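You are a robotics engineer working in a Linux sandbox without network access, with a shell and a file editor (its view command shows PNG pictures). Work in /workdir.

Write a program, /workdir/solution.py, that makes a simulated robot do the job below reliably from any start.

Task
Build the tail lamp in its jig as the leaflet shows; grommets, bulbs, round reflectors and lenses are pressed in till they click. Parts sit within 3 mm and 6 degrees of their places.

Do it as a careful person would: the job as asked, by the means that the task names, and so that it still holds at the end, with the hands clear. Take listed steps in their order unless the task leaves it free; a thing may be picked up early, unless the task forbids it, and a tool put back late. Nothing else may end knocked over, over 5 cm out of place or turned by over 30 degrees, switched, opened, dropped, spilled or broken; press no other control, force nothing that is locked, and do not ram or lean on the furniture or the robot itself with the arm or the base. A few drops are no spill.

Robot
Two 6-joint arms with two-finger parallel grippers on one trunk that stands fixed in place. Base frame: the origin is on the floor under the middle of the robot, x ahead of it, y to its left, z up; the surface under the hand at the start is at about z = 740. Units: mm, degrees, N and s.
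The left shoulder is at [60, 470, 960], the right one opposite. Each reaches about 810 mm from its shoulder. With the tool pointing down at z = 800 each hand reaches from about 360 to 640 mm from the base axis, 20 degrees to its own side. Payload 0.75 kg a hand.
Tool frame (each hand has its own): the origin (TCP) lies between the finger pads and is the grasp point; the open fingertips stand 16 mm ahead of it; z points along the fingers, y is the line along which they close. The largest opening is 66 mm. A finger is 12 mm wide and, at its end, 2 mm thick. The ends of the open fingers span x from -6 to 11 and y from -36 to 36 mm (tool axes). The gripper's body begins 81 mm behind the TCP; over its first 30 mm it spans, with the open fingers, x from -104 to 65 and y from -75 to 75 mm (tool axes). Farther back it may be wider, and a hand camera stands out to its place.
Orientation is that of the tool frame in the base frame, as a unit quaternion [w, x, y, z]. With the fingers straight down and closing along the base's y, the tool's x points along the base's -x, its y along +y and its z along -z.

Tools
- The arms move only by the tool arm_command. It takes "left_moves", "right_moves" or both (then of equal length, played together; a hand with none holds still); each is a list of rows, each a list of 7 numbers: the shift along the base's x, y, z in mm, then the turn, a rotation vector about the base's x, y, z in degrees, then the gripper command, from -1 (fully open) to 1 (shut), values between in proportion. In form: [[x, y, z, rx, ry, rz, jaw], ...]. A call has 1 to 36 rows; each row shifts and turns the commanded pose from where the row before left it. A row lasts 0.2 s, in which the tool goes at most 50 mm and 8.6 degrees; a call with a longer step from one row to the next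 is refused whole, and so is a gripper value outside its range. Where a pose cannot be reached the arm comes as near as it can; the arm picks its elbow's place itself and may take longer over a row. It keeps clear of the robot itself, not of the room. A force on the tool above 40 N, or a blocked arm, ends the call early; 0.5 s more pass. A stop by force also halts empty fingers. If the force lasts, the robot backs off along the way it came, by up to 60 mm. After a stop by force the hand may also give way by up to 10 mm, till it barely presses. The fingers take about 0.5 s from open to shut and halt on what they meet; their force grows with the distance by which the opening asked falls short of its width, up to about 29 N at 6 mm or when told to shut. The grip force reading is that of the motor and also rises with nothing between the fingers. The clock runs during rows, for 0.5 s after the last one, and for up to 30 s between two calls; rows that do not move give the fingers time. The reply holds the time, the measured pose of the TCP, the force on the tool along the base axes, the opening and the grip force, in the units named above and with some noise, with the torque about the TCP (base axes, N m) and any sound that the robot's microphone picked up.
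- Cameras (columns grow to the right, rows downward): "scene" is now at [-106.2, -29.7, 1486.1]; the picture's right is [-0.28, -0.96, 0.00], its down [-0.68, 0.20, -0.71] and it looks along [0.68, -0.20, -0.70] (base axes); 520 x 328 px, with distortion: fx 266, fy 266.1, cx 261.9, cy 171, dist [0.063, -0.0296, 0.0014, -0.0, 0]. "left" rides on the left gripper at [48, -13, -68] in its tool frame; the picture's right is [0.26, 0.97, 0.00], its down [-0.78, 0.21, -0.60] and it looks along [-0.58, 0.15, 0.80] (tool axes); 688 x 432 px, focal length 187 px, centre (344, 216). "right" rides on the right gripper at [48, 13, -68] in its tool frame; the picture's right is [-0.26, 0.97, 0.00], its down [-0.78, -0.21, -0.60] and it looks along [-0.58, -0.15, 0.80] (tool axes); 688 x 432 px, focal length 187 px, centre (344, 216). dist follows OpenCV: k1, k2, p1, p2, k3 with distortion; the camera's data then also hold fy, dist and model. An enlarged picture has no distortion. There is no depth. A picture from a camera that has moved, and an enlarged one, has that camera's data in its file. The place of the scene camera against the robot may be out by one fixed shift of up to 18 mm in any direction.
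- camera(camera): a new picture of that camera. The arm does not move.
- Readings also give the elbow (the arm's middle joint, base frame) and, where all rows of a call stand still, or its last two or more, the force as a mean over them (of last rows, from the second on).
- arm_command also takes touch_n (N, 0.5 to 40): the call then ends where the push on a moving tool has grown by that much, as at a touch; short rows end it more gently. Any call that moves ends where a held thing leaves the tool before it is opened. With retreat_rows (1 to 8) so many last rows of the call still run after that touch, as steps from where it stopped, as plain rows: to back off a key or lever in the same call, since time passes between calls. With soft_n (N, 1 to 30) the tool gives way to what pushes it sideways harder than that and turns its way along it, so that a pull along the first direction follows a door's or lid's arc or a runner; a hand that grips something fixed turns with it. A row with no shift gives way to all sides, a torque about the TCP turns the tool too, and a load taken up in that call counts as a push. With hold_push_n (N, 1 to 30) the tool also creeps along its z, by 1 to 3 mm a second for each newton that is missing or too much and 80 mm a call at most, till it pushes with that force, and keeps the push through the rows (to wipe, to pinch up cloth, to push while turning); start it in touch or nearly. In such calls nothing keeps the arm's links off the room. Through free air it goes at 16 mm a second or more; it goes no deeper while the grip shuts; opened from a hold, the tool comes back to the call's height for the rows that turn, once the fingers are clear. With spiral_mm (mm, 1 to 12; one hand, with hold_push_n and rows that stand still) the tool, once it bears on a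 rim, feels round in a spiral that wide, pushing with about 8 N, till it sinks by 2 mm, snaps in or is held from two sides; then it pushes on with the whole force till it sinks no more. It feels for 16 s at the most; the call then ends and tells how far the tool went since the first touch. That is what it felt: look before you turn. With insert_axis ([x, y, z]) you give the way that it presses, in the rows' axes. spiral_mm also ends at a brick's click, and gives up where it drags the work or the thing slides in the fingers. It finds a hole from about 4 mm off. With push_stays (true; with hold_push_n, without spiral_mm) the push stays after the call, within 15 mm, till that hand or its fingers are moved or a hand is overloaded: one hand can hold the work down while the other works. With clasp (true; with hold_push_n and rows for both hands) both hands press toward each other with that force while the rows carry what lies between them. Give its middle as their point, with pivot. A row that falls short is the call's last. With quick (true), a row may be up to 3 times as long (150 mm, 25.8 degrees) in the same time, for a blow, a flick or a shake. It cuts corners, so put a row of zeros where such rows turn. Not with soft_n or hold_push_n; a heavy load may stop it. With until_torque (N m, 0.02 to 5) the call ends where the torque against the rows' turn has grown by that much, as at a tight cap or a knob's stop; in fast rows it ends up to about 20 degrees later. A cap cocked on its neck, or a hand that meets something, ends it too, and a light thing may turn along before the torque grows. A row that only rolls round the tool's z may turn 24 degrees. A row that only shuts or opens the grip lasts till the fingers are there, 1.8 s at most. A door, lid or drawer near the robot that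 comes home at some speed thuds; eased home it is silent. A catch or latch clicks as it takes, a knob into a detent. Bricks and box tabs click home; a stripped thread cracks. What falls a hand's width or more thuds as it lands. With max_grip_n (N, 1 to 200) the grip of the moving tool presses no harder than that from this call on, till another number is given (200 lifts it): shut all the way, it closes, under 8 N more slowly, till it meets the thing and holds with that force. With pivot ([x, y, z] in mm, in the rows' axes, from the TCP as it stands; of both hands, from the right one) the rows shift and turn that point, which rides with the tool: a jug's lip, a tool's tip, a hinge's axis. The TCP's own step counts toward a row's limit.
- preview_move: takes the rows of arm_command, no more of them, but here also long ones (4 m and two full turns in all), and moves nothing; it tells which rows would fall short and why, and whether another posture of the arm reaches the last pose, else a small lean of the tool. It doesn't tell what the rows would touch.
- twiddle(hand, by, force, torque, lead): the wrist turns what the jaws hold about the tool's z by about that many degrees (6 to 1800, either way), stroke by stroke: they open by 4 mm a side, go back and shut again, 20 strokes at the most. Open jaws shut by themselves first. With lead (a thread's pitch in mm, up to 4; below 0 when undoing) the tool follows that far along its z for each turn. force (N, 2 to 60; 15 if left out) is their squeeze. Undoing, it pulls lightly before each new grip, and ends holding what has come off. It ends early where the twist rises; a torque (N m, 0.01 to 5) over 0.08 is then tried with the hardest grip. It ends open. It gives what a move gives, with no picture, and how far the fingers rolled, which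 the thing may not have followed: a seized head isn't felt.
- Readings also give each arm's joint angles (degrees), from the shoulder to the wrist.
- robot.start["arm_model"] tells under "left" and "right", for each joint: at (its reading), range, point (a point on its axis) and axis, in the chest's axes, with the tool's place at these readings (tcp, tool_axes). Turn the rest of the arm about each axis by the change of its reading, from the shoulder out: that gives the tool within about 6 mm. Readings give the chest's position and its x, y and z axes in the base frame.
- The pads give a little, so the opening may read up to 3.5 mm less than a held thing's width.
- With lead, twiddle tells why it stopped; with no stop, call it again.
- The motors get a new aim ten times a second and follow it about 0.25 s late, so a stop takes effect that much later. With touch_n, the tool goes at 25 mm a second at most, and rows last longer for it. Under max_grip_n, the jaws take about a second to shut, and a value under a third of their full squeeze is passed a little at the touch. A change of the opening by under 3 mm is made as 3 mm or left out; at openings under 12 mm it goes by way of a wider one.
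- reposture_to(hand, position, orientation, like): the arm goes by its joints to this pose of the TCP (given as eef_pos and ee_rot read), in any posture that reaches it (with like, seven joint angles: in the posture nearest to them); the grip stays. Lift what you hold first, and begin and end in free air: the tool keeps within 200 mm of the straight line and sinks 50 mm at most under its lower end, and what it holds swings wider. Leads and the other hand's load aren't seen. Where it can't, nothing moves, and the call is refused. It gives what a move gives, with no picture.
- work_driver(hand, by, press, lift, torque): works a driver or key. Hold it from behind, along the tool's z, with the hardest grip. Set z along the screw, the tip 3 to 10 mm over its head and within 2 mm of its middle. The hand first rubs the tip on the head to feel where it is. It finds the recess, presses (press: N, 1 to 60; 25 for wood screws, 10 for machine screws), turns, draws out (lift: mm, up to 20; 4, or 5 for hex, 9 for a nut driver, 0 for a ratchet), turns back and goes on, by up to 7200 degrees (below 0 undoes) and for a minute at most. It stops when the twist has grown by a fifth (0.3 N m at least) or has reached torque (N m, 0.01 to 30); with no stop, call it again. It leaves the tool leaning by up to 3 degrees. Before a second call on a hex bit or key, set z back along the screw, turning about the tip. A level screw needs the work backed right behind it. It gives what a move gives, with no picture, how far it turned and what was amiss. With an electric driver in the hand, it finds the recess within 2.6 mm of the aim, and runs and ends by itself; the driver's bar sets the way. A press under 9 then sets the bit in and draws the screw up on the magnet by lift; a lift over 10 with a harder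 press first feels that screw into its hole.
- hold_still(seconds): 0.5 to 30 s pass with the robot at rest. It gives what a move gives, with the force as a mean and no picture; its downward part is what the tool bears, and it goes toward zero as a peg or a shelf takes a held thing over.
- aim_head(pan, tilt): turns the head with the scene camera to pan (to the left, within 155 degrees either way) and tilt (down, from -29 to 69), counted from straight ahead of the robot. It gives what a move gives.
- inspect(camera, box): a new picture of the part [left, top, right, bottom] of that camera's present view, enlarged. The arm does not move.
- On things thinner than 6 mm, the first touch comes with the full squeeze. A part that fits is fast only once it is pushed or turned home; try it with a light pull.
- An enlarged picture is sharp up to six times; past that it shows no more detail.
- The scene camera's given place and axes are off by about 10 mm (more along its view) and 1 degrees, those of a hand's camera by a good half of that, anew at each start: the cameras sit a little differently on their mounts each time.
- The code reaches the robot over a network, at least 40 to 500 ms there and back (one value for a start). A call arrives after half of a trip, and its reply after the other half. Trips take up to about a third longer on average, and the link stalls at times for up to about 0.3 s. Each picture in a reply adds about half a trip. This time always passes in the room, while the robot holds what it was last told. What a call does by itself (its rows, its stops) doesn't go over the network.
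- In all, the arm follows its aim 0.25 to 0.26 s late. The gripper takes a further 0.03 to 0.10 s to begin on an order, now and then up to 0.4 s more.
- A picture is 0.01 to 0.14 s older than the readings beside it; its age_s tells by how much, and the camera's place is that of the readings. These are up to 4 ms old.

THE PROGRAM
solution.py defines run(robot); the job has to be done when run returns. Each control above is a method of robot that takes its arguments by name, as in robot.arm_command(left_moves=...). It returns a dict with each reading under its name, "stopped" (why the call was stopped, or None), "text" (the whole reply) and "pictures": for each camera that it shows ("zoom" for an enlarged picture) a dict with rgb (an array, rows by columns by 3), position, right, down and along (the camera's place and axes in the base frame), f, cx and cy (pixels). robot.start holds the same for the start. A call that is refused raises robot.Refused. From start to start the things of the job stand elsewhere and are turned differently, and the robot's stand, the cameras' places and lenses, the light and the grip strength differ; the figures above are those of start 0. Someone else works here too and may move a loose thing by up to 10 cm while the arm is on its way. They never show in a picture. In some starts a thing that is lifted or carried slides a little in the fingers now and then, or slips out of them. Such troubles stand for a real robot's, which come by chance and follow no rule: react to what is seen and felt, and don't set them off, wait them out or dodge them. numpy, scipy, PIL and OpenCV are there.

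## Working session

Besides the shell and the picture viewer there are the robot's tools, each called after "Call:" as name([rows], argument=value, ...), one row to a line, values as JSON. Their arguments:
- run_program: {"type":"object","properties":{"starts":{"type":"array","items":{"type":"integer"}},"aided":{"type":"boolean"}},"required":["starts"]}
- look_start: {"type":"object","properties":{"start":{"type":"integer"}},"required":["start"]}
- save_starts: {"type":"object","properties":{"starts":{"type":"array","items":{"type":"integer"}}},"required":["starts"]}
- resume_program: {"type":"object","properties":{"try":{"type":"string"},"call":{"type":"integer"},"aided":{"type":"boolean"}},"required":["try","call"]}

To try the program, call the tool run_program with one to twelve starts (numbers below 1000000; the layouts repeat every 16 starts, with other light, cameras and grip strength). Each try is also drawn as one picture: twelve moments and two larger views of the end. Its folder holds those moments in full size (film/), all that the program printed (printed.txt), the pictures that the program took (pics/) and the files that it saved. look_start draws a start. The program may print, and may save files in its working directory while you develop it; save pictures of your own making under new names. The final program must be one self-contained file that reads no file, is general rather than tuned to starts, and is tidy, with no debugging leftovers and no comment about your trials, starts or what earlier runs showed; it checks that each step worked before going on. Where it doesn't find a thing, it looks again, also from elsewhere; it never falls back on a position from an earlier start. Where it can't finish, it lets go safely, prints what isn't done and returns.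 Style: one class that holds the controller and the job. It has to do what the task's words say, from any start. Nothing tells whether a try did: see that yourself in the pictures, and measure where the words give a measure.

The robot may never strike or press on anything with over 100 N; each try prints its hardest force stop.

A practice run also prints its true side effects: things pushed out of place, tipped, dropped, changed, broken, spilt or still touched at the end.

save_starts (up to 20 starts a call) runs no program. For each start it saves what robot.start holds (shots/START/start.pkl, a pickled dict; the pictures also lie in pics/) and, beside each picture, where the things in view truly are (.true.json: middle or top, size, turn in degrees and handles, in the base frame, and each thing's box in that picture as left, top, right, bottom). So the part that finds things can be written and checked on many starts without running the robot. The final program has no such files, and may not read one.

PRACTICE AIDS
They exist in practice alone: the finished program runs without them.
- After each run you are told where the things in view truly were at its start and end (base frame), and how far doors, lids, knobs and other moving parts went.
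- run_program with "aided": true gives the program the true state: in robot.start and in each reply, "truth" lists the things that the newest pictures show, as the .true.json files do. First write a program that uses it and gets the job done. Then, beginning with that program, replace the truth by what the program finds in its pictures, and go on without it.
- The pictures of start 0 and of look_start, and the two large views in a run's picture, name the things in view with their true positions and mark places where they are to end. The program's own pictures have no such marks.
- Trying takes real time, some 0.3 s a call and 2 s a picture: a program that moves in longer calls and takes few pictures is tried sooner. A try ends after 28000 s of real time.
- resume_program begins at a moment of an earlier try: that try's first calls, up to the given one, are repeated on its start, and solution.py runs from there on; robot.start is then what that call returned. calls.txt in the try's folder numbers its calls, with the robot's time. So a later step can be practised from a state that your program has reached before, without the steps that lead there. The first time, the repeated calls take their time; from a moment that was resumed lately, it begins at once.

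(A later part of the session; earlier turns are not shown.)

```bash
cd /workdir; cat src/d_class.py
```

```text
# ---------------------------------------------------------------- the controller and the job

PARK = {'left': [200, 620, 1060], 'right': [230, -480, 1080]}
GRID = np.array([180, -820])  # the corner of the 1 mm maps of the bench
GRID_SIZE = 700, 1500
MARGINS = 0, 1.5, 3, 5  # the clearances by which places for the fingers are rated
REGRASP = 4  # the cost of putting a part down and taking it anew
SLIDE = 3  # and that of sliding the jig
FRICTION = np.array([0.28, 0.66, 0.46, 0.15, 0.12, 0.3])  # degrees by which a moving joint trails its aim
DROOP = np.array([0, 1.07, 0.91, 0, -0.23, 0])  # degrees by which the joints hang off their aim at mid reach
SAG = np.array([0.63, 1.43, 0.2, 0.3])  # and how that grows with their levers
SEEK = [(0, 0)] * 2 + [(1 + k / 4.3) * rot([0, 0, 137.5 * k])[0, :2] for k in range(7)]  # the tries round a seat
WOBBLE = np.array([0.8, 0.8, 0.8, 0.25, 0.25, 0.25])  # what the arm model leaves unexplained


def cells(pitch, z):
    """The points of a map of the bench, at that pitch and height."""
    x, y = np.mgrid[:GRID_SIZE[0]:pitch, :GRID_SIZE[1]:pitch]
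    return np.dstack([x + GRID[0], y + GRID[1], 0 * x + z])


class Setback(Exception):
    """A step did not work; it may be tried again after a fresh look."""


class LampBuilder:
    """The controller and the job.

    Arms, cameras and things are frames in one tree, each with its pose T in its parent; W stands for a pose in
    the robot's base frame.
    """

    def __init__(self, robot):
        self.robot, self.reply = robot, robot.start
        self.frames, self.covariance = [], np.zeros((0, 0))
        scene = self.reply['pictures']['scene']
        self.head = self.add_frame([12, 12, 12, 1, 1, 1], f=scene['f'], centre=np.array([scene['cx'], scene['cy']]),
                                   size=np.array(scene['rgb'].shape[1::-1]), aimed=False)
        self.arms = {hand: self.add_arm(hand) for hand in HANDS}
        self.things = [self.add_frame(np.ones(6), name=name, model=KINDS[name], found=False, seat=None, votes=0,
                                      tried=[], likely=None, spotted=0,
                                      free=(1, 1, 0, 0, 0, 1) if name in FIXTURES else 1)
                       for name in (*FIXTURES, 'housing', *(name for name, _ in SEATS))]
        self.jig, *self.trays, self.housing = self.things[:4]
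        self.seats = [Record(name='housing', T=NEST, parent=self.jig, part=None)]
        self.seats += [Record(name=name, T=T, parent=self.housing, part=None) for name, T in SEATS]
        self.grasps = {name: grasps(name) for name in HANDLING}
        self.jig_placed = False
        self.clicks = 0  # catches heard to take since the last part was fitted, less those heard to come loose
        self.mirages = []  # where a part seemed to be, but a close look did not show it
        self.clutter = np.zeros(GRID_SIZE, 'f4')  # the height of what does not belong to the job
        self.bench = np.zeros(GRID_SIZE, 'u1')
        self.lane = np.zeros(GRID_SIZE, 'u1')  # what is kept free for sliding the jig
        self.overview, self.wall = None, GRID[1]

    # ------------------------------------------------------------ the filter

    def add_frame(self, spread, parent=None, T=np.eye(4), free=1, **traits):
        """Adds a frame whose pose is that uncertain; `free` marks the ways in which it can be moved."""
        n = len(self.covariance)
        frame = Record(T=T, parent=parent, at=slice(n, n + len(spread)), J=np.eye(6), errors=None, free=free, **traits)
        self.covariance = np.pad(self.covariance, (0, len(spread)))
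        self.covariance[frame.at, frame.at] = np.diag(np.square(spread))
        self.frames.append(frame)
        return frame

    def add_arm(self, hand):
        """An arm as a chain of frames; `aim` is the pose that the robot was last told to take."""
        base = self.add_frame([2, 2, 2.5, 0.1, 0.1, 0.1])
        links = self.add_frame([1, 1, 1.5, 2.5, 2.5, 3, 0.5, 0.5, 0.7, 0.7], base, hand=hand)
        links.errors = np.zeros(10)
        tool = self.add_frame(WOBBLE, links)
        picture = self.reply['pictures'][hand]
        camera = self.add_frame([3.5, 3.5, 4.5, 0.35, 0.35, 0.35], tool, MOUNT[hand], f=picture['f'],
                                size=np.array(picture['rgb'].shape[1::-1]))
        arm = Record(hand=hand, links=links, tool=tool, camera=camera, jaw=self.reply[hand + '_opening'], held=None,
                     width=0, origin=None, parked=False, calibrated=False, astray=False)
        links.joints = inverse(hand, self.reading(hand))
        arm.aim = forward(hand, self.balance(links.joints))
        self.bend(links)
        return arm

    def reading(self, hand):
        w, x, y, z = self.reply[hand + '_ee_rot']
        return pose(self.reply[hand + '_eef_pos'], Rotation.from_quat([x, y, z, w]).as_matrix())

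    @staticmethod
    def error_terms(joints):
        """How an arm's ten errors, an offset for each joint and a sag for four, add to the joint readings."""
        shoulder, forearm, roll, pitch = np.radians([joints[1] + 11, joints[1] + joints[2], joints[3], joints[4]])
        hand = np.sin(forearm) * np.cos(pitch) + np.cos(forearm) * np.cos(roll) * np.sin(pitch)
        elbow = np.sin(forearm) + 0.25 * hand
        levers = [0, 1.5 * np.sin(shoulder) + elbow - 1.8, elbow - 0.9, -np.sin(forearm) * np.sin(roll) * np.sin(pitch),
                  np.sin(forearm) * np.cos(roll) * np.cos(pitch) + np.cos(forearm) * np.sin(pitch), 0]
        return np.c_[np.eye(6), np.diag(levers)[:, 1:5]]

    def bend(self, links):
        """Works out an arm's pose from its joint readings and their errors."""
        terms = self.error_terms(links.joints)
        links.T, J = chain(links.hand, links.joints + terms @ links.errors)
        links.J = J @ terms

    def follow(self, arm, T):
        """Takes in a new reading of a tool's pose; the unexplained error fades with the distance moved."""
        joints, at = inverse(arm.hand, T), arm.tool.at
        kept = np.exp(-norm((joints - arm.links.joints) / [25, 25, 40, 60, 60, 90]) - 0.02)
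        arm.links.joints = joints
        self.bend(arm.links)
        arm.tool.T = nudge(np.eye(4), kept * gap(np.eye(4), arm.tool.T))
        self.covariance[at] *= kept
        self.covariance[:, at] *= kept
        self.covariance[at, at] += np.diag(WOBBLE ** 2 * (1 - kept ** 2))

    def world(self, frame):
        return self.world(frame.parent) @ frame.T if frame else np.eye(4)

    def middle(self, thing):
        return apply(self.world(thing), thing.model.centre)

    def top(self, thing):
        return apply(self.world(thing), thing.model.points)[:, 2].max()

    def relative(self, viewer, frame):
        """The pose of a frame as seen from another, and how it changes with the filter's state."""
        W, H = self.world(frame), np.zeros((6, len(self.covariance)))
        for sign, link in ((1, frame), (-1, viewer)):
            while link:
                H[:, link.at] += sign * adjoint(inv(W) @ self.world(link)) @ link.J
                link = link.parent
        return inv(self.world(viewer)) @ W, H

    def fuse(self, viewer, frame, seen, information):
        """Takes in one measurement of a frame's pose as seen from another; a big surprise is blamed on that frame."""
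        values, vectors = np.linalg.eigh(information)
        root, done = (vectors * np.sqrt(values.clip(0))).T, np.zeros(len(self.covariance))
        T, H = self.relative(viewer, frame)
        if self.surprise(root @ gap(T, seen), root @ H) > 30:
            blame = gap(T, seen) * frame.free
            self.covariance[frame.at, frame.at] += np.outer(blame, blame)
            root /= np.sqrt(max(self.surprise(root @ gap(T, seen), root @ H) / 10, 1))
        for _ in range(3):
            T, H = self.relative(viewer, frame)
            H = root @ H
            gain = self.covariance @ H.T @ inv(H @ self.covariance @ H.T + np.eye(6))
            step = gain @ (H @ done - root @ gap(seen, T)) - done
            done += step
            for link in self.frames:
                if link.errors is None:
                    link.T = nudge(link.T, step[link.at])
                else:
                    link.errors += step[link.at]
                    self.bend(link)
        self.covariance -= gain @ H @ self.covariance
        self.covariance = (self.covariance + self.covariance.T) / 2

    def surprise(self, residual, H):
        return residual @ np.linalg.solve(H @ self.covariance @ H.T + np.eye(6), residual)

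    def loosen(self, thing, spread, about=None):
        """Adds doubt to a thing's pose, in the axes of the world pose `about` (else the base's, at its middle)."""
        A = adjoint(inv(self.world(thing)) @ (pose(self.middle(thing)) if about is None else about)) * spread
        self.covariance[thing.at, thing.at] += A @ A.T

    def assume(self, thing, T, spread, parent=None):
        """Forgets a thing's past and takes it to be about there."""
        thing.T, thing.parent, thing.found = T, parent, True
        self.covariance[thing.at] = self.covariance[:, thing.at] = 0
        self.loosen(thing, spread)

    def attach(self, thing, parent):
        """From now on the thing moves with that frame."""
        thing.T, H = self.relative(parent, thing)
        thing.parent = parent
        self.covariance[thing.at] = H @ self.covariance
        self.covariance[:, thing.at] = self.covariance @ H.T

    # ------------------------------------------------------------ seeing

    @staticmethod
    def camera_pose(picture):
        U, _, V = np.linalg.svd(np.c_[picture['right'], picture['down'], picture['along']])
        return pose(picture['position'], U @ V)

    def known(self, *but):
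        return [thing for thing in self.things if thing.found and not any(thing is other for other in but)]

    def surroundings(self, view, thing, T):
        """What may hide a thing that is expected at T, as a function of where in the picture it proves to be."""
        eye, centre = inv(self.world(view.camera)), apply(T, thing.model.centre)
        riding = [(finger_shape(self.reply[arm.hand + '_opening']), inv(arm.camera.T))
                  for arm in self.arms.values() if arm.camera is view.camera]
        standing, raised = [], apply(inv(eye) @ T, thing.model.points)[:, 2].min() > BENCH + 4
        for other in self.known(thing):
            U = eye @ self.world(other)
            at = apply(U, other.model.centre)
            if other.parent is view.camera.parent is not None:
                riding.append((other.model.shape, U))
            elif norm(np.cross(at, unit(centre))) < other.model.radius + thing.model.radius + 10:
                standing.append((other.model.shape[int(other.name in FIXTURES and raised):], U))
        if view.camera is self.head:
            return lambda _: standing
        return lambda now: riding + [(shape, now @ inv(T) @ U if thing.model.radius > 60 else
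                                      pose(apply(now, thing.model.centre) - centre) @ U) for shape, U in standing]

    def blockers(self, view, thing, T):
        return self.surroundings(view, thing, T)(T)

    def assembly(self, thing):
        """A thing's model together with the parts that have clicked into it."""
        latched = [seat for seat in self.seats if seat.part and seat.parent is thing and HANDLING[seat.name].clicks]
        return kind(thing.model.shape + [loft(solid.colour, apply(seat.T, solid.rings))
                                         for seat in latched for solid in seat.part.model.shape])

    def sighting(self, view, frame, model=None):
        """Fits a thing's outline, or that of a model which nothing hides, near where it is expected."""
        T, H = self.relative(view.camera, frame)
        spread = np.linalg.cholesky(2 * H @ self.covariance @ H.T + np.diag([0.2] * 3 + [0.05] * 3))
        around = (lambda _: []) if model else self.surroundings(view, frame, T)
        return locate(view, model or self.assembly(frame), T, around, spread)

    def observe(self, view, thing, least=0.35, jump=None, about=None, repeated=False):
        """Looks for a thing where it is expected, and takes the sighting in if the outline matches.

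        With `jump` it is also sought that much farther off, in case it has slid or been moved. A `repeated` view
        tells nothing new about a thing that has stayed.
        """
        fit, before = self.sighting(view, thing), self.covariance.copy()
        if jump:
            self.loosen(thing, jump, about)
            wide = self.sighting(view, thing)
            if wide.score > max(fit.score, least) + 0.06:
                fit, repeated = wide, False
            else:
                self.covariance = before
        if fit.score >= least and not repeated:
            self.fuse(view.camera, thing, fit.T, fit.information)
        return fit.score >= least

    def respin(self, view, part):
        """Turns a bulb about its axis to where the sightings of its flat base agree best."""
        if part.name.endswith('bulb'):
            T = self.relative(view.camera, part)[0]
            weight = 0.3 if view.camera is self.head else 1
            votes = part.votes + weight * spin_votes(view, part.model, T, self.blockers(view, part, T))
            spin = turn(z=(3 * votes.argmax() + 90) % 180 - 90)
            part.votes, part.T = np.roll(votes, -votes.argmax()), part.T @ spin
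            self.covariance[part.at] = adjoint(spin).T @ self.covariance[part.at]
            self.covariance[:, part.at] = self.covariance[:, part.at] @ adjoint(spin)

    def look(self, arm, point=None, radius=0):
        """A picture from a hand's camera: all of its view, or enlarged round a point."""
        if point is None:
            picture = self.robot.camera(camera=arm.hand)['pictures'][arm.hand]
        else:
            at, half = apply(inv(self.world(arm.camera)), point), arm.camera.size / 2
            reach = half * np.clip(arm.camera.f * radius * norm(at) / at[2] ** 2 / half[1], 1 / 6, 1)
            centre = (half + arm.camera.f * at[:2] / at[2]).clip(reach, 2 * half - reach)
            box = np.r_[centre - reach, centre + reach].round().astype(int).tolist()
            picture = self.robot.inspect(camera=arm.hand, box=box)['pictures']['zoom']
        self.follow(arm, self.camera_pose(picture) @ inv(MOUNT[arm.hand]))
        return make_view(arm.camera, *(picture[key] for key in ('rgb', 'f', 'cx', 'cy')))

    def enlarge(self, slopes):
        """An enlarged picture from the head camera, round the ray that has these slopes to the right and down."""
        reach = self.head.f * np.array([0.23, 0.145])
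        centre = (self.head.centre + self.head.f * np.array(slopes)).clip(reach, self.head.size - reach)
        box = np.r_[centre - reach, centre + reach].round().astype(int).tolist()
        return self.robot.inspect(camera='scene', box=box)['pictures']['zoom']

    def glance(self, point):
        at = apply(inv(self.world(self.head)), point)
< truncated lines 273-300 >
...owded = 5 if 1 < lean(W) < 179 else 1, 1 + 0.03 * model.radius, not fixture and self.on_lamp(W)
        raised = (W - self.grounded(view, thing, W))[2, 3] > 3
        propped = crowded or model.radius > 40 and not fixture and (tilt > 1 or raised)
        for _ in range(3 if propped else 1):
            spread = adjoint(inv(W) @ pose(apply(W, model.centre))) * [side, side, 8 if fixture else 3, tilt, tilt, 5]
            if propped:  # it may rest on other parts, anywhere along the line of sight
                spread[:3, 2], tilt = 12 * unit((inv(W) @ eye)[:3, 3] - model.centre), 5
            fit = locate(view, model, inv(eye) @ W, lambda _: blockers, spread)
            W = eye @ fit.T
        ground, scale = self.grounded(view, thing, W), view.f / fit.T[2, 3]
        fit.world, fit.tilt, fit.propped = W if propped else ground, tilt, propped
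        fit.middle = apply(fit.world, model.centre)
        fit.colour = np.r_[sample(view.colours[model.colour], skin(view, model, fit.T, blockers)), 0].mean(dtype=float)
        inner, outer = (silhouette(view, [(model.shape, fit.T)], mm * scale) for mm in (1, 5))
        fit.spill = 0 if fixture else np.r_[view.strange[outer > inner], 0].mean()
        chance = 0.25
        if crowded:  # edges that the lamp has anyway prove nothing
            chance += 0.7 * np.r_[view.lamp.query(edge_pixels(view, model.shape, fit.T, blockers, 6))[0] < 2, 0].mean()
        fit.merit = ((fit.score - chance) * np.sqrt(fit.length / scale / model.radius / 8) + 0.4 * fit.colour
                     - 0.6 * fit.spill + likelihood(model, fit.world))
        fit.sure = fit.score > 0.5 if thing is self.housing else fit.score > 0.7 and fit.spill < 0.1
        if thing.name.endswith('lens'):  # by its outline it looks alike from many sides
            marks = lens_marks(view, model, fit.T)
            fit.merit, fit.sure = fit.merit + 0.2 * marks, fit.score > 0.5 and marks > 0.2
        if view.camera is not self.head:  # a wrong reading often fits best when sunk into the ground
            fit.merit -= 0.04 * np.clip((ground - W)[2, 3] - 3 - 9 * propped, 0, 7.5)
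        elif thing.name.endswith('bulb'):  # upright, it looks as if it pointed away
            fit.merit += 0.1 * (lean(W) < 8)
        if thing.name == 'grommet':  # the trays' taller holders look much like one
            fit.merit -= any(norm(apply(self.world(tray), solid.centre) - fit.middle) < 8
                             for tray in self.trays for solid in tray.model.shape if solid.points[:, 2].max() > 18)
        return fit

    def grounded(self, view, thing, W, level=0):
        """Shifts a pose along the line of sight till the thing stands on what is under it, or that much higher."""
        centre, points = apply(W, thing.model.centre), apply(W, thing.model.points)
        ray = centre - self.world(view.camera)[:3, 3]
        ray, low = ray / ray[2], points[:, 2].min() - level
        if thing.name in FIXTURES:
            return pose(ray * (BENCH - W[2, 3])) @ W
        return pose(ray * (self.floor_at(centre + ray * (BENCH + 9 - low), thing) - low)) @ W

    def recognise(self, view, thing, pixel):
        """The best reading of a patch of colour as this thing, lying in any way."""
        model, eye = thing.model, self.world(view.camera)
        sighted = apply(eye, 500 * np.r_[(pixel - view.centre) / view.f, 1])
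        heart, best = model.centre if model.radius > 40 else model.shape[0].centre, Record(merit=-9)

        def guess(R, level):
            return inv(eye) @ self.grounded(view, thing, pose(sighted) @ R @ pose(-heart), level)

        for group, level in product(attitudes(model), (0, 22) if self.on_lamp(eye @ guess(pose(), 10)) else [0]):
            blockers = self.blockers(view, thing, guess(pose(), level))
            slid = [slide(view, model, guess(R, level), blockers, view.colours[model.colour]) for R in group]
            slid.sort(key=lambda item: -item[0] - likelihood(model, eye @ item[1]) * (model.radius < 40))
            for _, T in slid[:5]:
                fit = self.judge(view, thing, self.grounded(view, thing, eye @ T, level), blockers)
                best = max(best, fit, key=lambda option: option.merit)
                if thing.name.endswith('lens') and not best.sure:
                    flipped = fit.world @ shift(z=model.height) @ turn(x=180)
                    best = max(best, self.judge(view, thing, flipped, blockers), key=lambda option: option.merit)
            if best.sure and thing.name != 'reflector':
                break
        return best

    def find_board(self, view, thing):
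        """Looks for the jig or a tray: a rectangle of its colour with the bench round it."""
        uv = project(view, apply(inv(self.world(view.camera)), cells(4, BENCH + 9)))
        seen = ((uv > 0) & (uv < view.size)).all(2)
        own, green = (seen * sample(view.colours[name] * view.workplace, uv).astype('f4')
                      for name in (thing.model.colour, 'bench'))
        near, half = np.moveaxis(np.mgrid[-240:241:4, -240:241:4], 0, 2), np.ptp(thing.model.points[:, :2], axis=0) / 2
        scores, yaws, fits = [], range(0, 180, 3), []
        for yaw in yaws:
            beyond = (abs(near @ rot([0, 0, yaw])[:2, :2]) - half).max(2)
            inside, rim = np.float32(beyond < 0), np.float32(abs(beyond - 8) < 8)
            scores.append(cv2.filter2D(own - 3 * green, -1, inside / inside.sum())
                          + cv2.filter2D(green - own, -1, rim / rim.sum()))
        best = np.max(scores, axis=0)
        for other in self.known():
            if other.name in FIXTURES:
                best[norm(cells(4, 0)[..., :2] - self.middle(other)[:2], axis=2) < 150] = -9
        for _ in range(2):
            i, j = np.unravel_index(best.argmax(), best.shape)
            if best[i, j] > 0.6:
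                W = pose(cells(4, BENCH)[i, j]) @ turn(z=yaws[np.argmax([score[i, j] for score in scores])])
                fits += [self.judge(view, thing, W @ turn(z=a) @ shift(*-thing.model.centre[:2])) for a in (0, 180)]
            cv2.circle(best, (int(j), int(i)), 45, -9, -1)
        if fits:
            facing = 0.15 * (thing is not self.jig)  # a tray's label is more likely to face the robot
            thing.fit = fit = max(fits, key=lambda option: option.merit + facing * option.world[0, 0])
            level = shift(*fit.world[:2, 3], BENCH) @ turn(z=bearing(fit.world[:, 0]))
            self.assume(thing, level, [30, 30, 0.2, 0.05, 0.05, 10])
            self.fuse(view.camera, thing, fit.T, fit.information)

    def lamp_edges(self, view):
        """A search tree over the edges of the jig and of all that has been fitted."""
        eye = inv(self.world(view.camera))
        lamp = [(thing.model.shape, eye @ self.world(thing))
                for thing in self.things if thing.seat or thing is self.jig]
        edges = np.vstack([edge_pixels(view, shape, T, lamp, 2) for shape, T in lamp])
        return KDTree(np.vstack([edges, edges * (1, 1, -1, -1), np.zeros(4)]))

    def candidates(self, view, name, count, *but):
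        """Pixels at which a part of that kind may show: patches of its colour that nothing known accounts for."""
        model, eye = KINDS[name], inv(self.world(view.camera))
        colour = view.colours[model.colour] * self.unexplained(view, model.colour, *but)
        if name == 'bowl':
            colour = np.maximum(colour, 0.7 * view.strange)  # it mirrors all sorts of colours
        if model.radius < 40:
            bulk = np.ones((int(52 * view.scale),) * 2, 'u1')
            colour *= 1 - cv2.morphologyEx(cv2.dilate(view.strange, disc(2)), cv2.MORPH_OPEN, bulk)
        if view.camera is self.head:
            colour *= silhouette(view, [([tube(None, 0, 340, 0, 30)], eye @ self.world(board))
                                        for board in (self.jig, self.tray(name))], 0)
        pixels = blobs(colour * view.workplace, 0.75 * model.radius * view.scale, count)
        if name == 'grommet':
            holes, heads = (project(view, apply(eye @ self.world(self.tray(name)) @ shift(z=z), RINGS)) for z in (0, 5))
            pixels += list(heads[(sample(view.colours['dark'] * view.workplace, holes) > 0.5)
                                 & ((holes > 0) & (holes < view.size)).all(1)])
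        return pixels

    def find(self, view, name, least):
        """Looks for the missing parts of one kind, in their seats and all over a view, and adopts the good readings."""
        model, tried, fits = KINDS[name], [], []
        missing = [thing for thing in self.things if thing.name == name and not thing.found]
        seats = [seat for seat in self.open_seats() if seat.name == name and seat.parent.found]

        def worth(fit):
            taken = any(norm(fit.middle - self.middle(other)) < 0.7 * min(model.radius, 45) for other in self.known()
                        if other.model.radius < 100 and (other.name == name or not other.seat))
            doubts = sum(label == name and norm(fit.middle - spot) < 15 for label, spot in self.mirages)
            return -9 if taken or fit.score < 0.3 else fit.merit - 0.25 * doubts

        while missing:
            pixels = self.candidates(view, name, len(missing) + (2 if model.radius > 40 else 6))
            fits = fits or [self.judge(view, missing[0], shift(z=3) @ self.world(seat)) for seat in seats]
            for pixel in pixels:
                if all(norm(pixel - other) > 0.25 * model.radius * view.scale for other in tried):
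                    tried.append(pixel)
                    fits.append(self.recognise(view, missing[0], pixel))
                    if worth(fits[-1]) > 0.7 and (fits[-1].spill < 0.15 or model.radius > 40):
                        break
            if not fits or max(map(worth, fits)) < least:
                return
            part, fit = missing.pop(0), max(fits, key=worth)
            self.adopt(view, part, fit)
            part.spotted = fit.middle

    def adopt(self, view, thing, fit):
        """Takes a thing to lie as it was recognised; its height is in doubt where the ground is uneven."""
        W, points, tilt = fit.world, apply(fit.world, thing.model.points), 2 * fit.tilt
        rim = points[cv2.convexHull(points[:, :2].astype('f4'), returnPoints=False).ravel()]
        rim += unit(rim - rim.mean(0)) * 10 * (thing.model.radius < 40)
        floors = [self.floor_at(point, thing) for point in rim[::1 + len(rim) // 8]]
        rough = 0.6 + 0.5 * np.ptp(floors) + 10 * (fit.propped or max(floors) > BENCH + 15)
        rough += 2 * (view.camera is self.head)
        if thing.model.radius > 40 and rough < 3 and lean(W) < 4:
            W, tilt, rough = shift(*W[:2, 3], floors[0]) @ turn(z=bearing(W[:, 0])), 0.4, 0.6
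        thing.fit, thing.votes, fit.rough = fit, 0, rough
        self.assume(thing, W, [20, 20, rough, tilt, tilt, 10])
        self.fuse(view.camera, thing, fit.T, fit.information)
        for slot in self.world(self.trays[0]) @ SLOTS:
            if thing.name.endswith('bulb') and lean(W) < 15 and norm(slot[:2, 3] - W[:2, 3]) < 6:
                self.assume(thing, slot, [2, 2, 0.5, 2, 2, 3])
                self.observe(view, thing)
                thing.votes = 3 * np.cos(np.radians(np.arange(0, 360, 6)))
        self.respin(view, thing)

    def unexplained(self, view, colour, *but):
        """The pixels where no known thing can pass for that colour; those that nothing explains are marked strange."""
        eye = inv(self.world(view.camera))

        def outside(ignored):
            mask = np.ones(view.size[::-1], 'u1')
            for thing in self.known(*but):
                shape, T = thing.model.shape, eye @ self.world(thing)
                if thing is self.housing:  # it covers the jig
                    mask |= silhouette(view, [(shape, T)], 0)
                mask &= ~silhouette(view, [([solid for solid in shape if solid.colour not in ignored], T)], 1)
            return mask

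        free = outside(('wood', 'brown'))
        view.strange = free * (sum(view.colours[name] for name in ('bench', 'wood', 'brown')) < 0.4)
        return free if colour == 'dark' else outside(('wood', 'brown', 'dark'))

    def take_stock(self, view):
        """Finds everything in the head camera's view: first where it was, then anywhere."""
        view.colours, view.scale = colour_maps(view.rgb), view.f / 930
        green = cv2.morphologyEx((view.colours['bench'] > 0.5).astype('u1'), cv2.MORPH_OPEN, disc(8))
        _, labels, stats, _ = cv2.connectedComponentsWithStats(green)
        view.workplace = np.zeros(green.shape, 'u1')
        cv2.fillConvexPoly(view.workplace, cv2.convexHull(cv2.findNonZero(green * (stats[labels, 4] > 20000))), 1)
        for thing in self.known():
            if thing.name in FIXTURES:
                for far, turned in ((40, 8), (8, 3)):
                    self.observe(view, thing, 0.3, [far, far, 0, 0, 0, turned], repeated=True)
            elif not thing.parent and not self.on_lamp(thing.T):
                thing.found = self.observe(view, thing, np.clip(thing.fit.score - 0.15, 0.35, 0.5), repeated=True)
        for thing in (self.jig, *self.trays):
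            if not thing.found:
                self.find_board(view, thing)
        view.lamp = self.lamp_edges(view)
        for name in ('red lens', 'amber lens', 'housing'):
            self.find(view, name, 0.3)
        for least in (0.6, 0.45, 0.3):
            for name in ('reflector', 'amber bulb', 'white bulb', 'bowl', 'collar', 'grommet'):
                self.find(view, name, least)
        eye = inv(self.world(self.head))
        explained = silhouette(view, [(thing.model.shape, eye @ self.world(thing)) for thing in self.known()], 4)
        strange = cv2.morphologyEx((view.colours['bench'] < 0.5) * (1 - explained), cv2.MORPH_OPEN, disc(4))
        self.overview = Record(f=view.f, centre=view.centre, size=view.size, workplace=view.workplace,
                               strange=cv2.morphologyEx(strange, cv2.MORPH_CLOSE, disc(6)))
        self.map_bench()

    def map_bench(self):
        """Maps the bench top up to the wall, and how tall at most the things are that do not belong to the job."""
        view, eye = self.overview, inv(self.world(self.head))
        uv = project(view, apply(eye, cells(2, BENCH)))
        seen = ((uv > 15) & (uv < view.size - 15)).all(2)
        bench = seen & (sample(view.workplace, uv) > 0)
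        self.wall = GRID[1] + 2 * np.argmax(bench.sum(0) > 20)
        solid = seen & (np.cumsum(bench.any(1)) > 15)[:, None] & (cells(2, 0)[..., 1] > self.wall + 15)
        height = np.zeros(seen.shape, 'f4')
        for z in range(0, 250, 5):
            solid &= sample(view.strange, project(view, apply(eye, cells(2, BENCH + z)))) > 0
            height[solid] = z
        height[~seen & (cells(2, 0)[..., 0] > 400)] = 250
        self.bench, self.clutter = (a.repeat(2, 0).repeat(2, 1) for a in (bench.astype('u1'), height))
```

```bash
cd /workdir; ls runs/032_start114/pics/*.png | sed 's/.*\///' | sort -n | tail -66 | tr '\n' ' '; awk 'NR>=340' runs/032_start114/calls.txt | awk '{printf "%s:%s:%s ", $1,$2,substr($4,1,3)}'
```

```text
326_zoom.png 327_zoom.png 329_zoom.png 332_zoom.png 341_zoom.png 343_zoom.png 358_zoom.png 378_zoom.png 382_zoom.png 384_zoom.png 386_zoom.png 388_zoom.png 398_zoom.png 400_zoom.png 419_zoom.png 423_zoom.png 425_zoom.png 427_zoom.png 430_zoom.png 431_zoom.png 433_zoom.png 434_zoom.png 435_zoom.png 436_zoom.png 437_zoom.png 438_zoom.png 439_zoom.png 440_zoom.png 441_zoom.png 442_zoom.png 443_zoom.png 444_zoom.png 445_zoom.png 446_zoom.png 448_right.png 449_zoom.png 451_right.png 452_zoom.png 455_right.png 456_zoom.png 458_zoom.png 460_zoom.png 463_zoom.png 464_zoom.png 465_zoom.png 466_zoom.png 467_zoom.png 468_zoom.png 469_zoom.png 470_zoom.png 471_zoom.png 472_zoom.png 473_zoom.png 474_zoom.png 475_zoom.png 476_zoom.png 477_zoom.png 478_zoom.png 481_right.png 482_zoom.png 484_right.png 485_zoom.png 487_right.png 488_zoom.png 490_right.png 491_zoom.png 340:532.5:arm 341:532.6:ins 342:534.6:arm 343:536.0:arm 344:537.5:arm 345:537.6:ins 346:543.3:arm 347:543.5:ins 348:547.5:arm 349:547.7:ins 350:550.7:arm 351:550.8:ins 352:552.4:arm 353:553.5:arm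 354:554.5:arm 355:556.0:arm 356:557.5:arm 357:558.4:arm 358:566.3:arm 359:569.6:arm 360:569.8:ins 361:572.0:arm 362:572.1:ins 363:573.8:arm 364:574.9:arm 365:576.0:arm 366:577.0:arm 367:578.3:arm 368:579.8:arm 369:581.2:arm 370:582.3:arm 371:583.4:arm 372:584.4:arm 373:585.5:arm 374:587.0:arm 375:588.4:arm 376:589.9:arm 377:591.4:arm 378:592.9:arm 379:593.9:arm 380:594.1:ins 381:595.9:arm 382:597.4:arm 383:598.8:arm 384:599.0:ins 385:604.5:arm 386:604.6:ins 387:609.4:arm 388:609.5:ins 389:612.6:arm 390:616.0:arm 391:616.2:ins 392:616.4:ins 393:616.7:ins 394:616.9:ins 395:617.1:ins 396:617.4:ins 397:617.6:ins 398:617.8:ins 399:629.3:ins 400:629.5:ins 401:629.8:ins 402:630.0:ins 403:630.2:ins 404:630.5:ins 405:630.7:ins 406:631.0:ins 407:642.2:arm 408:642.3:cam 409:642.8:ins 410:646.9:arm 411:647.0:cam 412:647.4:ins 413:650.2:arm 414:650.4:cam 415:650.8:ins 416:655.5:arm 417:655.7:ins 418:660.4:arm 419:660.6:ins 420:663.7:arm 421:667.0:arm 422:667.1:ins 423:667.4:ins 424:667.6:ins 425:667.8:ins 426:668.0:ins 427:668.3:ins 428:668.6:ins 429:668.8:ins 430:679.3:ins 431:679.5:ins 432:679.7:ins 433:679.9:ins 434:680.2:ins 435:680.4:ins 436:680.6:ins 437:680.8:ins 438:692.4:arm 439:692.5:cam 440:692.9:ins 441:696.8:arm 442:696.9:cam 443:697.4:ins 444:700.1:arm 445:700.3:cam 446:700.6:ins 447:706.1:arm 448:706.2:cam 449:706.6:ins 
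```

```bash
cd /workdir; P=runs/032_start114/pics; python3 mont.py /tmp/m.png 4 0.5 $P/423_zoom.png $P/425_zoom.png $P/427_zoom.png $P/449_zoom.png $P/452_zoom.png $P/456_zoom.png $P/458_zoom.png $P/460_zoom.png $P/482_zoom.png $P/485_zoom.png $P/488_zoom.png $P/491_zoom.png; sed -n 272,302p src/d_class.py
```

```text
(648, 1376, 3)
        return make_view(self.head, *stitch([self.enlarge(at[:2] / at[2])]))

    def floor_at(self, point, *but):
        """The height of the bench, tray, jig or housing under a point."""
        height = BENCH
        for thing in self.known(*but):
            if thing.model.radius > 100 and thing.parent in (None, self.jig):
                W = self.world(thing)
                at = tuple(apply(inv(W), point)[:2])
                for solid in thing.model.shape:
                    if solid.radius > 50 and solid.points[:, 2].max() < 25 and cv2.pointPolygonTest(
                            cv2.convexHull(solid.points[:, :2].astype('f4')), at, True) > -5:
                        height = max(height, W[2, 3] + solid.points[:, 2].max())
        return height

    def on_lamp(self, W):
        at, points = (inv(self.world(self.jig)) @ W)[:2, 3], self.jig.model.points[:, :2]
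        return self.jig.found and (points.min(0) < at).all() and (at < points.max(0)).all()

    def tray(self, name):
        """The tray that a kind of part comes in."""
        return self.trays[name in ('housing', 'reflector', 'red lens', 'amber lens')]

    def judge(self, view, thing, W, blockers=None):
        """Fits a thing's outline near a guessed pose and rates the result by edges, colour and the way it lies."""
        model, eye, fixture = thing.model, self.world(view.camera), thing.name in FIXTURES
        blockers = blockers or self.blockers(view, thing, inv(eye) @ W)
        tilt, side, crowded = 5 if 1 < lean(W) < 179 else 1, 1 + 0.03 * model.radius, not fixture and self.on_lamp(W)
        raised = (W - self.grounded(view, thing, W))[2, 3] > 3
        propped = crowded or model.radius > 40 and not fixture and (tilt > 1 or raised)
        for _ in range(3 if propped else 1):
```

View /tmp/m.png

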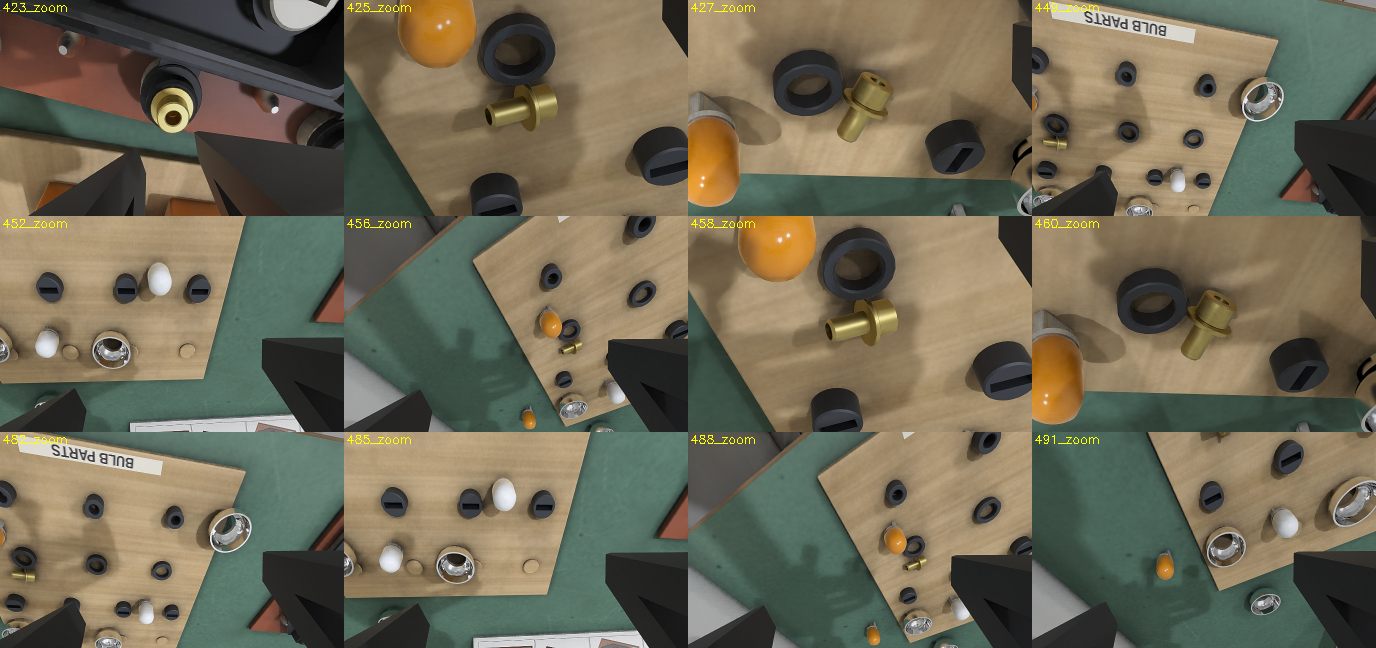

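```bash
cd /workdir; cat src/e_move.py src/f_plan.py
```

```text
    # ------------------------------------------------------------ moving

    def tool(self, arm):
        return self.world(arm.tool)

    def pinch(self, arm):
        return apply(self.tool(arm), PINCH)

    def opening(self, arm):
        return self.reply[arm.hand + '_opening']

    def joints_for(self, arm, T):
        """The joint readings at which the tool truly is at T."""
        joints = inverse(arm.hand, inv(arm.links.parent.T) @ T @ inv(arm.tool.T))
        return joints - self.error_terms(joints - arm.links.errors[:6]) @ arm.links.errors

    def command(self, arm, aims, rest=0, **options):
        """Sends an arm through joint aims, one row each where that is slow enough; tells whether it got through."""
        rows, jaw = [], float(np.clip(1 - arm.jaw / 33, -1, 1))
        for joints in aims:
            T = forward(arm.hand, joints)
            step = np.r_[T[:3, 3] - arm.aim[:3, 3], rotvec(T @ inv(arm.aim))]
            parts = int(max(norm(step[:3]) / 48, norm(step[3:]) / 8.4)) + 1
            rows += [[*(step / parts).tolist(), jaw]] * parts
            arm.aim = T
        rows += [[0, 0, 0, 0, 0, 0, jaw]] * rest
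        for first in range(0, len(rows), 36):
            self.reply = self.robot.arm_command(**{arm.hand + '_moves': rows[first:first + 36]}, **options)
            self.follow(arm, self.reading(arm.hand))
            heard = str(self.reply.get('heard'))
            self.clicks += heard.count('click') + heard.count('snap') - heard.count('pop')
            if self.reply['stopped']:
                in_air = 'left the tool' in self.reply['stopped']
                arm.aim = forward(arm.hand, self.balance(arm.links.joints)) if in_air else self.reading(arm.hand)
                arm.astray = True
                return False
            if any('out of reach' in key for key in self.reply):
                arm.astray = True
                raise Setback(f'the {arm.hand} hand fell short of its place')
        return True

    def balance(self, joints):
        """The aim under which the joints stay at these readings."""
        return joints - DROOP - self.error_terms(joints)[:, 6:] @ SAG

    def trace(self, arm, path, rest=1):
        """Moves the tool through true poses, aiming each joint ahead by what its friction will hold back."""
        route = np.array([arm.links.joints] + [self.joints_for(arm, T) for T in path])
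        ahead = (4 * np.diff(route, axis=0)).clip(-FRICTION, FRICTION)
        if not self.command(arm, [self.balance(q) + lead for q, lead in zip(route[1:], ahead)], rest):
            raise Setback(f'the {arm.hand} arm was stopped: {self.reply["stopped"]}')
        return arm.links.joints - route[-1]

    def glide(self, arm, T, speed=10, rest=1):
        """A straight move at `speed` mm a row."""
        start = self.tool(arm)
        step = gap(start, T)
        rows = int(max(norm(step[:3]) / speed, norm(step[3:]) / 6)) + 1
        return self.trace(arm, [nudge(start, step * (k + 1) / rows) for k in range(rows)], rest)

    def settle(self, arm, T, within, tries, point=PINCH, weights=(1, 1, 0.5)):
        """Moves through free air to T and corrects till a point of the tool is that near, weighted by its axes."""
        for _ in range(tries):
            trust = 0.3 if norm(gap(self.tool(arm), T)[:3]) < 12 else 0.15
            self.glide(arm, T)
            error, miss = gap(T, self.tool(arm)), apply(self.tool(arm), point) - apply(T, point)
            if arm.astray and norm(self.reply[arm.hand + '_ft_force']) < 8:
                arm.aim = nudge(arm.aim, min(trust + 0.04 * norm(miss), 0.8) * error.clip(-12, 12))
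            else:
                arm.aim = nudge(arm.aim, trust * error.clip(-4, 4))
            if norm(miss @ T[:3, :3] * weights) < within:
                break
        arm.astray |= norm(miss) > 5
        return miss

    def grip(self, arm, opening, force=200):
        arm.jaw = min(opening, 66)
        if not self.command(arm, [], 3, max_grip_n=force):
            self.command(arm, [], 3)

    def travel(self, arm, goal, opening=None):
        """Takes one hand to a pose, with the other out of its way."""
        for other in self.arms.values():
            if other is not arm and not other.parked:
                self.park(other)
        arm.parked = False
        self.cross(arm, goal, opening)

    def park(self, arm):
        self.cross(arm, pose(PARK[arm.hand]) @ turn(y=180))
        if arm.astray:  # a move that was stopped or fell short has shifted the robot's aim
            arm.aim, arm.astray = forward(arm.hand, self.balance(arm.links.joints)), False
        arm.parked = True

    def cross(self, arm, goal, opening=None):
        """Goes up, across and down to a pose, high enough for the hand and its load to clear everything."""
        start, relief = self.tool(arm), cv2.dilate(self.relief(arm.held)[0], np.ones((41, 41), 'u1'))
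        first, last = inverse(arm.hand, start), inverse(arm.hand, goal)
        way = gap(start, goal)
        rows = int(max(norm(way[:3]) / 34, norm(way[3:]) / 7, abs(last - first).max() / 9)) + 1
        path = [forward(arm.hand, q) for q in np.linspace(first, last, 2 * rows + 1)]
        path = [shift(*-leeway(T, self.wall).clip(-99, 0)) @ T for T in path]
        points = np.vstack([*hand_points(self.opening(arm)), hand_points(opening or self.opening(arm))[0]]
                           + ([apply(arm.held.T, arm.held.model.points)] if arm.held else []))
        cruise = max(T[2, 3] + (sample(relief.T, P[:, :2] - GRID) - P[:, 2]).max() + 17
                     for T in path for P in [apply(T, points)])
        path = [shift(z=max(min(cruise, BENCH + 230) - T[2, 3], 0)) @ T for T in path[::2]]
        rise, fall = path[0][2, 3] - start[2, 3], path[-1][2, 3] - goal[2, 3]
        if rise > 5:
            self.trace(arm, path[:1], 0)
        arm.jaw, path = opening or arm.jaw, path[1:] + (path[-1:] if fall > 10 else [])
        self.trace(arm, path + [shift(z=z) @ goal for z in np.linspace(fall, 0, int(np.ceil(fall / 20)) + 1)[1:]])

    def push(self, arm, T, force, rows=3):
        """Pushes with about that force (a vector) while the tool, in touch, is kept at T."""
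        joints = self.joints_for(arm, T)
        load = torques(arm.hand, joints, force) / STIFFNESS
        slip = (4 * (self.joints_for(arm, pose(2 * unit(force)) @ T) - arm.links.joints)).clip(-FRICTION, FRICTION)
        start, end = inverse(arm.hand, arm.aim), self.balance(joints) + load + slip
        end[1:3] = min(end[1], 68), max(end[2], 25)
        return self.command(arm, np.linspace(start, end, rows + 1)[1:], 1)

    def ease(self, arm):
        """Takes the push off, so that nothing springs when the fingers open."""
        self.command(arm, [self.balance(arm.links.joints)], 1)

    # ------------------------------------------------------------ planning

    def relief(self, *but):
        """Height maps of all that stands on the bench, each grown by one of the margins."""
        height = np.full(GRID_SIZE, BENCH, 'f4')
        quads = np.concatenate([np.zeros((0, 4, 3))] + [
            apply(W, solid.quads[solid.normals @ W[2, :3] > 0.15])
            for thing in self.known(*but) for W in [self.world(thing)] for solid in thing.model.shape])
        corners, tops = ((quads[..., 1::-1] - GRID[::-1]) * 8).round().astype('i4'), quads[..., 2].max(1)
        for k in np.argsort(tops):
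            cv2.fillConvexPoly(height, corners[k], tops[k], shift=3)
        height = np.maximum(height, BENCH + self.clutter)
        return [cv2.dilate(height, disc(margin)) + margin for margin in MARGINS]

    @staticmethod
    def crowding(relief, tools, opening):
        """How near to things the hand comes at each of these poses: 0 when clear, infinite when it touches."""
        cost = np.zeros(len(tools))
        fingers, body = hand_points(opening)
        for points, levels in ((fingers, zip(relief, (0, 0, 0, 0), (np.inf, 2, 0.7, 0.2))),
                               (body, zip(relief[-1:] * 3, (0, 6, 15), (np.inf, 1, 0.3)))):
            P = points @ tools[:, :3, :3].transpose(0, 2, 1) + tools[:, None, :3, 3]
            for height, room, price in levels:
                cost[(P[..., 2] - sample(height.T, P[..., :2] - GRID) < room).any(1)] += price
        return cost

    def reach_costs(self, tools):
        """For each hand, how awkward it is to come down on each of these tool poses."""
        slant, roll = 180 - lean(tools), np.degrees(np.arcsin(abs(tools[:, 2, 1]).clip(0, 1)))
        costs = np.full((2, len(tools)), np.inf)
        for row, hand in zip(costs, HANDS):
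            span = norm(tools[:, :3, 3] - LINKS[5][2] * tools[:, :3, 2] - SHOULDER[hand], axis=1)
            fair = np.flatnonzero((slant < 65) & (roll < 46) & (span < 600))
            if len(fair):
                row[fair] = (np.maximum(*(strain(hand, shift(z=z) @ tools[fair], self.wall) for z in (0, 30)))
                             + (slant[fair] / 45) ** 4 + (roll[fair] / 20) ** 2)
        return costs

    def pose_costs(self, relief, tools, opening, touch=np.inf):
        """For each hand, the cost of these tool poses by reach and by room; `touch` is that of touching something."""
        costs = self.reach_costs(tools)
        fair = np.flatnonzero(np.isfinite(costs).any(0))
        costs[:, fair] += self.crowding(relief, tools[fair], min(opening, 66)).clip(0, touch)
        return costs

    def place_costs(self, relief, name, W):
        """The cost of having a part at W, for each hand, each likeness of the part and each grasp."""
        G = self.grasps[name]
        costs = np.zeros((2, *G.poses.shape[:2]))
        for width in set(G.widths):
            tools = W @ G.poses[:, G.widths == width]
            costs[..., G.widths == width] = self.pose_costs(relief, tools.reshape(-1, 4, 4), width + 8).reshape(
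                2, *tools.shape[:2])
        return costs + G.levers / 2

    def fitting_costs(self, name):
        """Fitting is surest with the hand nearly upright; a bulb's base shows best end on, with a little tilt."""
        G, bulb = self.grasps[name], name.endswith('bulb')
        tilts = (G.tilts - (15 if bulb else 5)) / 34
        return tilts ** 2 + tilts ** 6 + 1.5 * bulb * np.sin(np.radians(G.azimuths)) ** 2

    def resting_places(self, relief, part, origin):
        """Poses on free, flat spots where a part that lay at `origin` can be put down in order to take it anew."""
        model, height, places = KINDS[part.name], relief[0], []
        tilts = {*HANDLING[part.name].stops, model.rests[abs(model.rests - lean(origin)).argmin()]}
        flat = (cv2.dilate(height, disc(1)) - cv2.erode(height, disc(1)) < 1) & (height < BENCH + 11)
        room = cv2.distanceTransform(flat * self.bench * (1 - self.lane), cv2.DIST_L2, 3)
        spots = 8 * np.argwhere(room[::8, ::8] > np.ptp(model.points[:, 1]) / 2 + 8)
        reach = np.array([norm(spots + GRID - SHOULDER[hand][:2], axis=1) for hand in HANDS])
        far = norm(spots + GRID - self.middle(part)[:2], axis=1)
        wishes = np.array([reach.max(0)] + [abs(reach[k] - ideal) + 0.3 * far for k in (0, 1) for ideal in (380, 480)])
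        spins = (0, 90) if model.radius > 40 else bearing(self.world(part)[2, 1::-1]) + np.array([-30, 0, 30])
        for tilt in tilts if len(spots) else ():
            for spin in spins if tilt and model.symmetry else [0]:
                R = turn(x=tilt) @ turn(z=spin) @ pose(-model.centre)
                sole = footprint(apply(R, model.points))
                for yaw in range(0, 360 if tilt else 360 // (model.symmetry or 360), 15 if model.radius > 40 else 30):
                    clear = sample(room.T, spots[:, None] + apply(turn(z=yaw), sole)[:, :2]).min(1)
                    best = set((wishes - 2 * clear.clip(0, 55) + 1e4 * (clear < 8)).argmin(1))
                    places += [shift(*spots[k] + GRID, height[tuple(spots[k])] - sole[0, 2]) @ turn(z=yaw) @ R
                               for k in best if clear[k] >= 8]
        return places

    def plan(self, part, seats):
        """The first leg of the cheapest way to a seat: the arm, the grasp, and where to put the part down, if at all.

        With no seats given, the part is only to be put down elsewhere.
        """
        relief, name, G = self.relief(part), part.name, self.grasps[part.name]
        take = self.place_costs(relief, name, self.world(part))
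        fits = np.array([self.place_costs(relief, name, self.world(seat)).min(1) for seat in seats]
                        or [take[:, 0] + np.inf]) + self.fitting_costs(name)
        fits -= 1.1 * fits.min((1, 2), keepdims=True).clip(0, 20)  # the easy seats are kept for the awkward parts
        failures = np.array([sum(seat is tried for tried in part.tried) - (seat is part.likely) / 2
                             for seat in seats] or [0])
        fits = fits * 3 ** min(len(part.tried), 2) + 20 * (failures - failures.min())[:, None, None]
        onward, places = [fits.min(0)], [None]
        if (take.min(1) + onward[0]).min() > take.min() + REGRASP:
            places += self.resting_places(relief, part, self.world(part))
        if len(places) > 1:
            shaky = [3 * (name.endswith('bulb') and lean(W) < 45) for W in places[1:]]
            stops = np.array([self.place_costs(relief, name, W).min(1) + risk for W, risk in zip(places[1:], shaky)])
            rest = onward[0] if seats else 0
            for _ in range(3):
                through = stops + REGRASP + (stops + rest).min((1, 2), keepdims=True)
                rest = np.minimum(rest, through.min(0))
            onward += list(through)
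        total = np.array(onward) + take.min(1)
        place, hand, grasp = np.unravel_index(total.argmin(), total.shape)
        return Record(cost=total.min(), part=part, arm=self.arms[HANDS[hand]], width=G.widths[grasp],
                      grasp=G.poses[take[hand, :, grasp].argmin(), grasp], stop=places[place],
                      seat=seats and seats[fits[:, hand, grasp].argmin()])

    def release_pose(self, arm, places):
        """The one of these places at which the hand best puts its part, and the likeness of the part for it."""
        options, relief = likenesses(arm.held.model), self.relief(arm.held)
        tools = (shift(z=1.5) @ np.array(places)[:, None] @ options @ inv(arm.held.T)).reshape(-1, 4, 4)
        costs = (self.pose_costs(relief, tools, arm.width + 6, 6)
                 + self.pose_costs(relief, shift(z=2.5) @ tools, arm.width + 6))[HANDS.index(arm.hand)]
        costs += norm(rotvec(inv(self.tool(arm)) @ tools), axis=1) / 180
        if np.isinf(costs.min()):
            raise Setback(f'the {arm.held.name} lies awkwardly in the fingers')
        place, like = divmod(costs.argmin(), len(options))
        return places[place], options[like]

    def effort(self, W):
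        """For poses W of the jig: about what it costs to bring all the parts there from where they lie."""
        total = np.zeros(len(W))
        for name, G in self.grasps.items():
            seats, parts = [seat.T for seat in self.seats if seat.name == name], self.loose(name)
            if seats and parts:
                usual = np.flatnonzero((G.tilts % 15 == 0) & (abs(G.tilts) < 50))[::3 if name.endswith('bulb') else 1]
                relief = self.relief(*parts)
                for T, part in zip(seats, parts * len(seats)):
                    take = self.place_costs(relief, name, self.world(part)).min(1)[:, usual].clip(0, 50)
                    take = (take - take.min()).clip(0, REGRASP * (2 + part.model.radius / 30))
                    tools = (W @ NEST @ T)[:, None, None] @ G.poses[::1 + len(G.poses) // 18, usual]
                    fit = self.reach_costs(tools.reshape(-1, 4, 4)).reshape(2, *tools.shape[:3]).min(2)
                    total += (take[:, None] + fit + self.fitting_costs(name)[usual]).min((0, 2)).clip(0, 40)
        return total

    def plan_slide(self):
        """Where to slide the jig so that both arms reach it well, by which grasp, and which parts are in its way."""
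        small = [part for part in self.known() if part.model.radius < 40]
        start, relief, G = self.world(self.jig), self.relief(self.jig, *small), self.grasps['jig']
        room, overhang = (cv2.distanceTransform(mask.astype('u1'), cv2.DIST_L2, 3).T
                          for mask in (relief[0] < BENCH + 3, self.bench == 0))
        sole = footprint(self.jig.model.points)
        spots = np.reshape([self.middle(part)[:2] for part in small], (-1, 1, 2))

        def moved(x, y, yaw):
            return shift(x, y) @ start @ turn(z=yaw)

        def track(step):
            return np.array([apply(moved(*share * step), sole)[:, :2] for share in np.linspace(0, 1, 7)])

        def in_way(step):
            distances = norm(spots - track(step)[::2].reshape(-1, 2), axis=2).min(1)
            return [part for part, distance in zip(small, distances) if step.any() and distance < part.model.radius + 5]

        def passable(step):
            cell = track(step) - GRID
            clear = sample(room, cell)
            least = np.minimum(clear[0] - 1, np.clip(clear[0].min() - 1, 4, 12))
            return (clear > least).all() and sample(overhang, cell[-1]).max() < 35

        steps = [step for step in np.mgrid[-180:21:15, -105:151:15, -30:31:6].reshape(3, -1).T if passable(step)]
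        steps = np.array([(0, 0, 0)] + steps[::1 + len(steps) // 400])
        costs = self.effort(np.array([moved(*step) for step in steps])) + norm(steps / (50, 50, 10), axis=1)
        costs += [sample(overhang, track(step)[-1] - GRID).max() / 10 + REGRASP * len(in_way(step)) for step in steps]
        take, holds = self.place_costs(self.relief(), 'jig', start), (start @ G.poses[0] @ pose(PINCH))[:, :3, 3]
        for k in np.argsort(costs)[:min((costs < costs[0] - SLIDE).sum(), 40)]:
            goal, across = moved(*steps[k]), np.cross(UP, unit(steps[k] * (1, 1, 0)))
            grips = ((take + self.place_costs(relief, 'jig', goal))[:, 0]
                     + abs((holds - self.middle(self.jig)) @ across) / 10  # a pull off its middle turns the jig
                     + [3 * abs(unit(holds - SHOULDER[hand]) @ across) for hand in HANDS])  # an arm is soft sideways
            if np.isfinite(grips.min()):
                hand, grasp = np.unravel_index(grips.argmin(), grips.shape)
                return Record(part=self.jig, arm=self.arms[HANDS[hand]], width=G.widths[grasp], grasp=G.poses[0, grasp],
                              goal=goal, in_way=in_way(steps[k]), track=track(steps[k]))
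        return None
```

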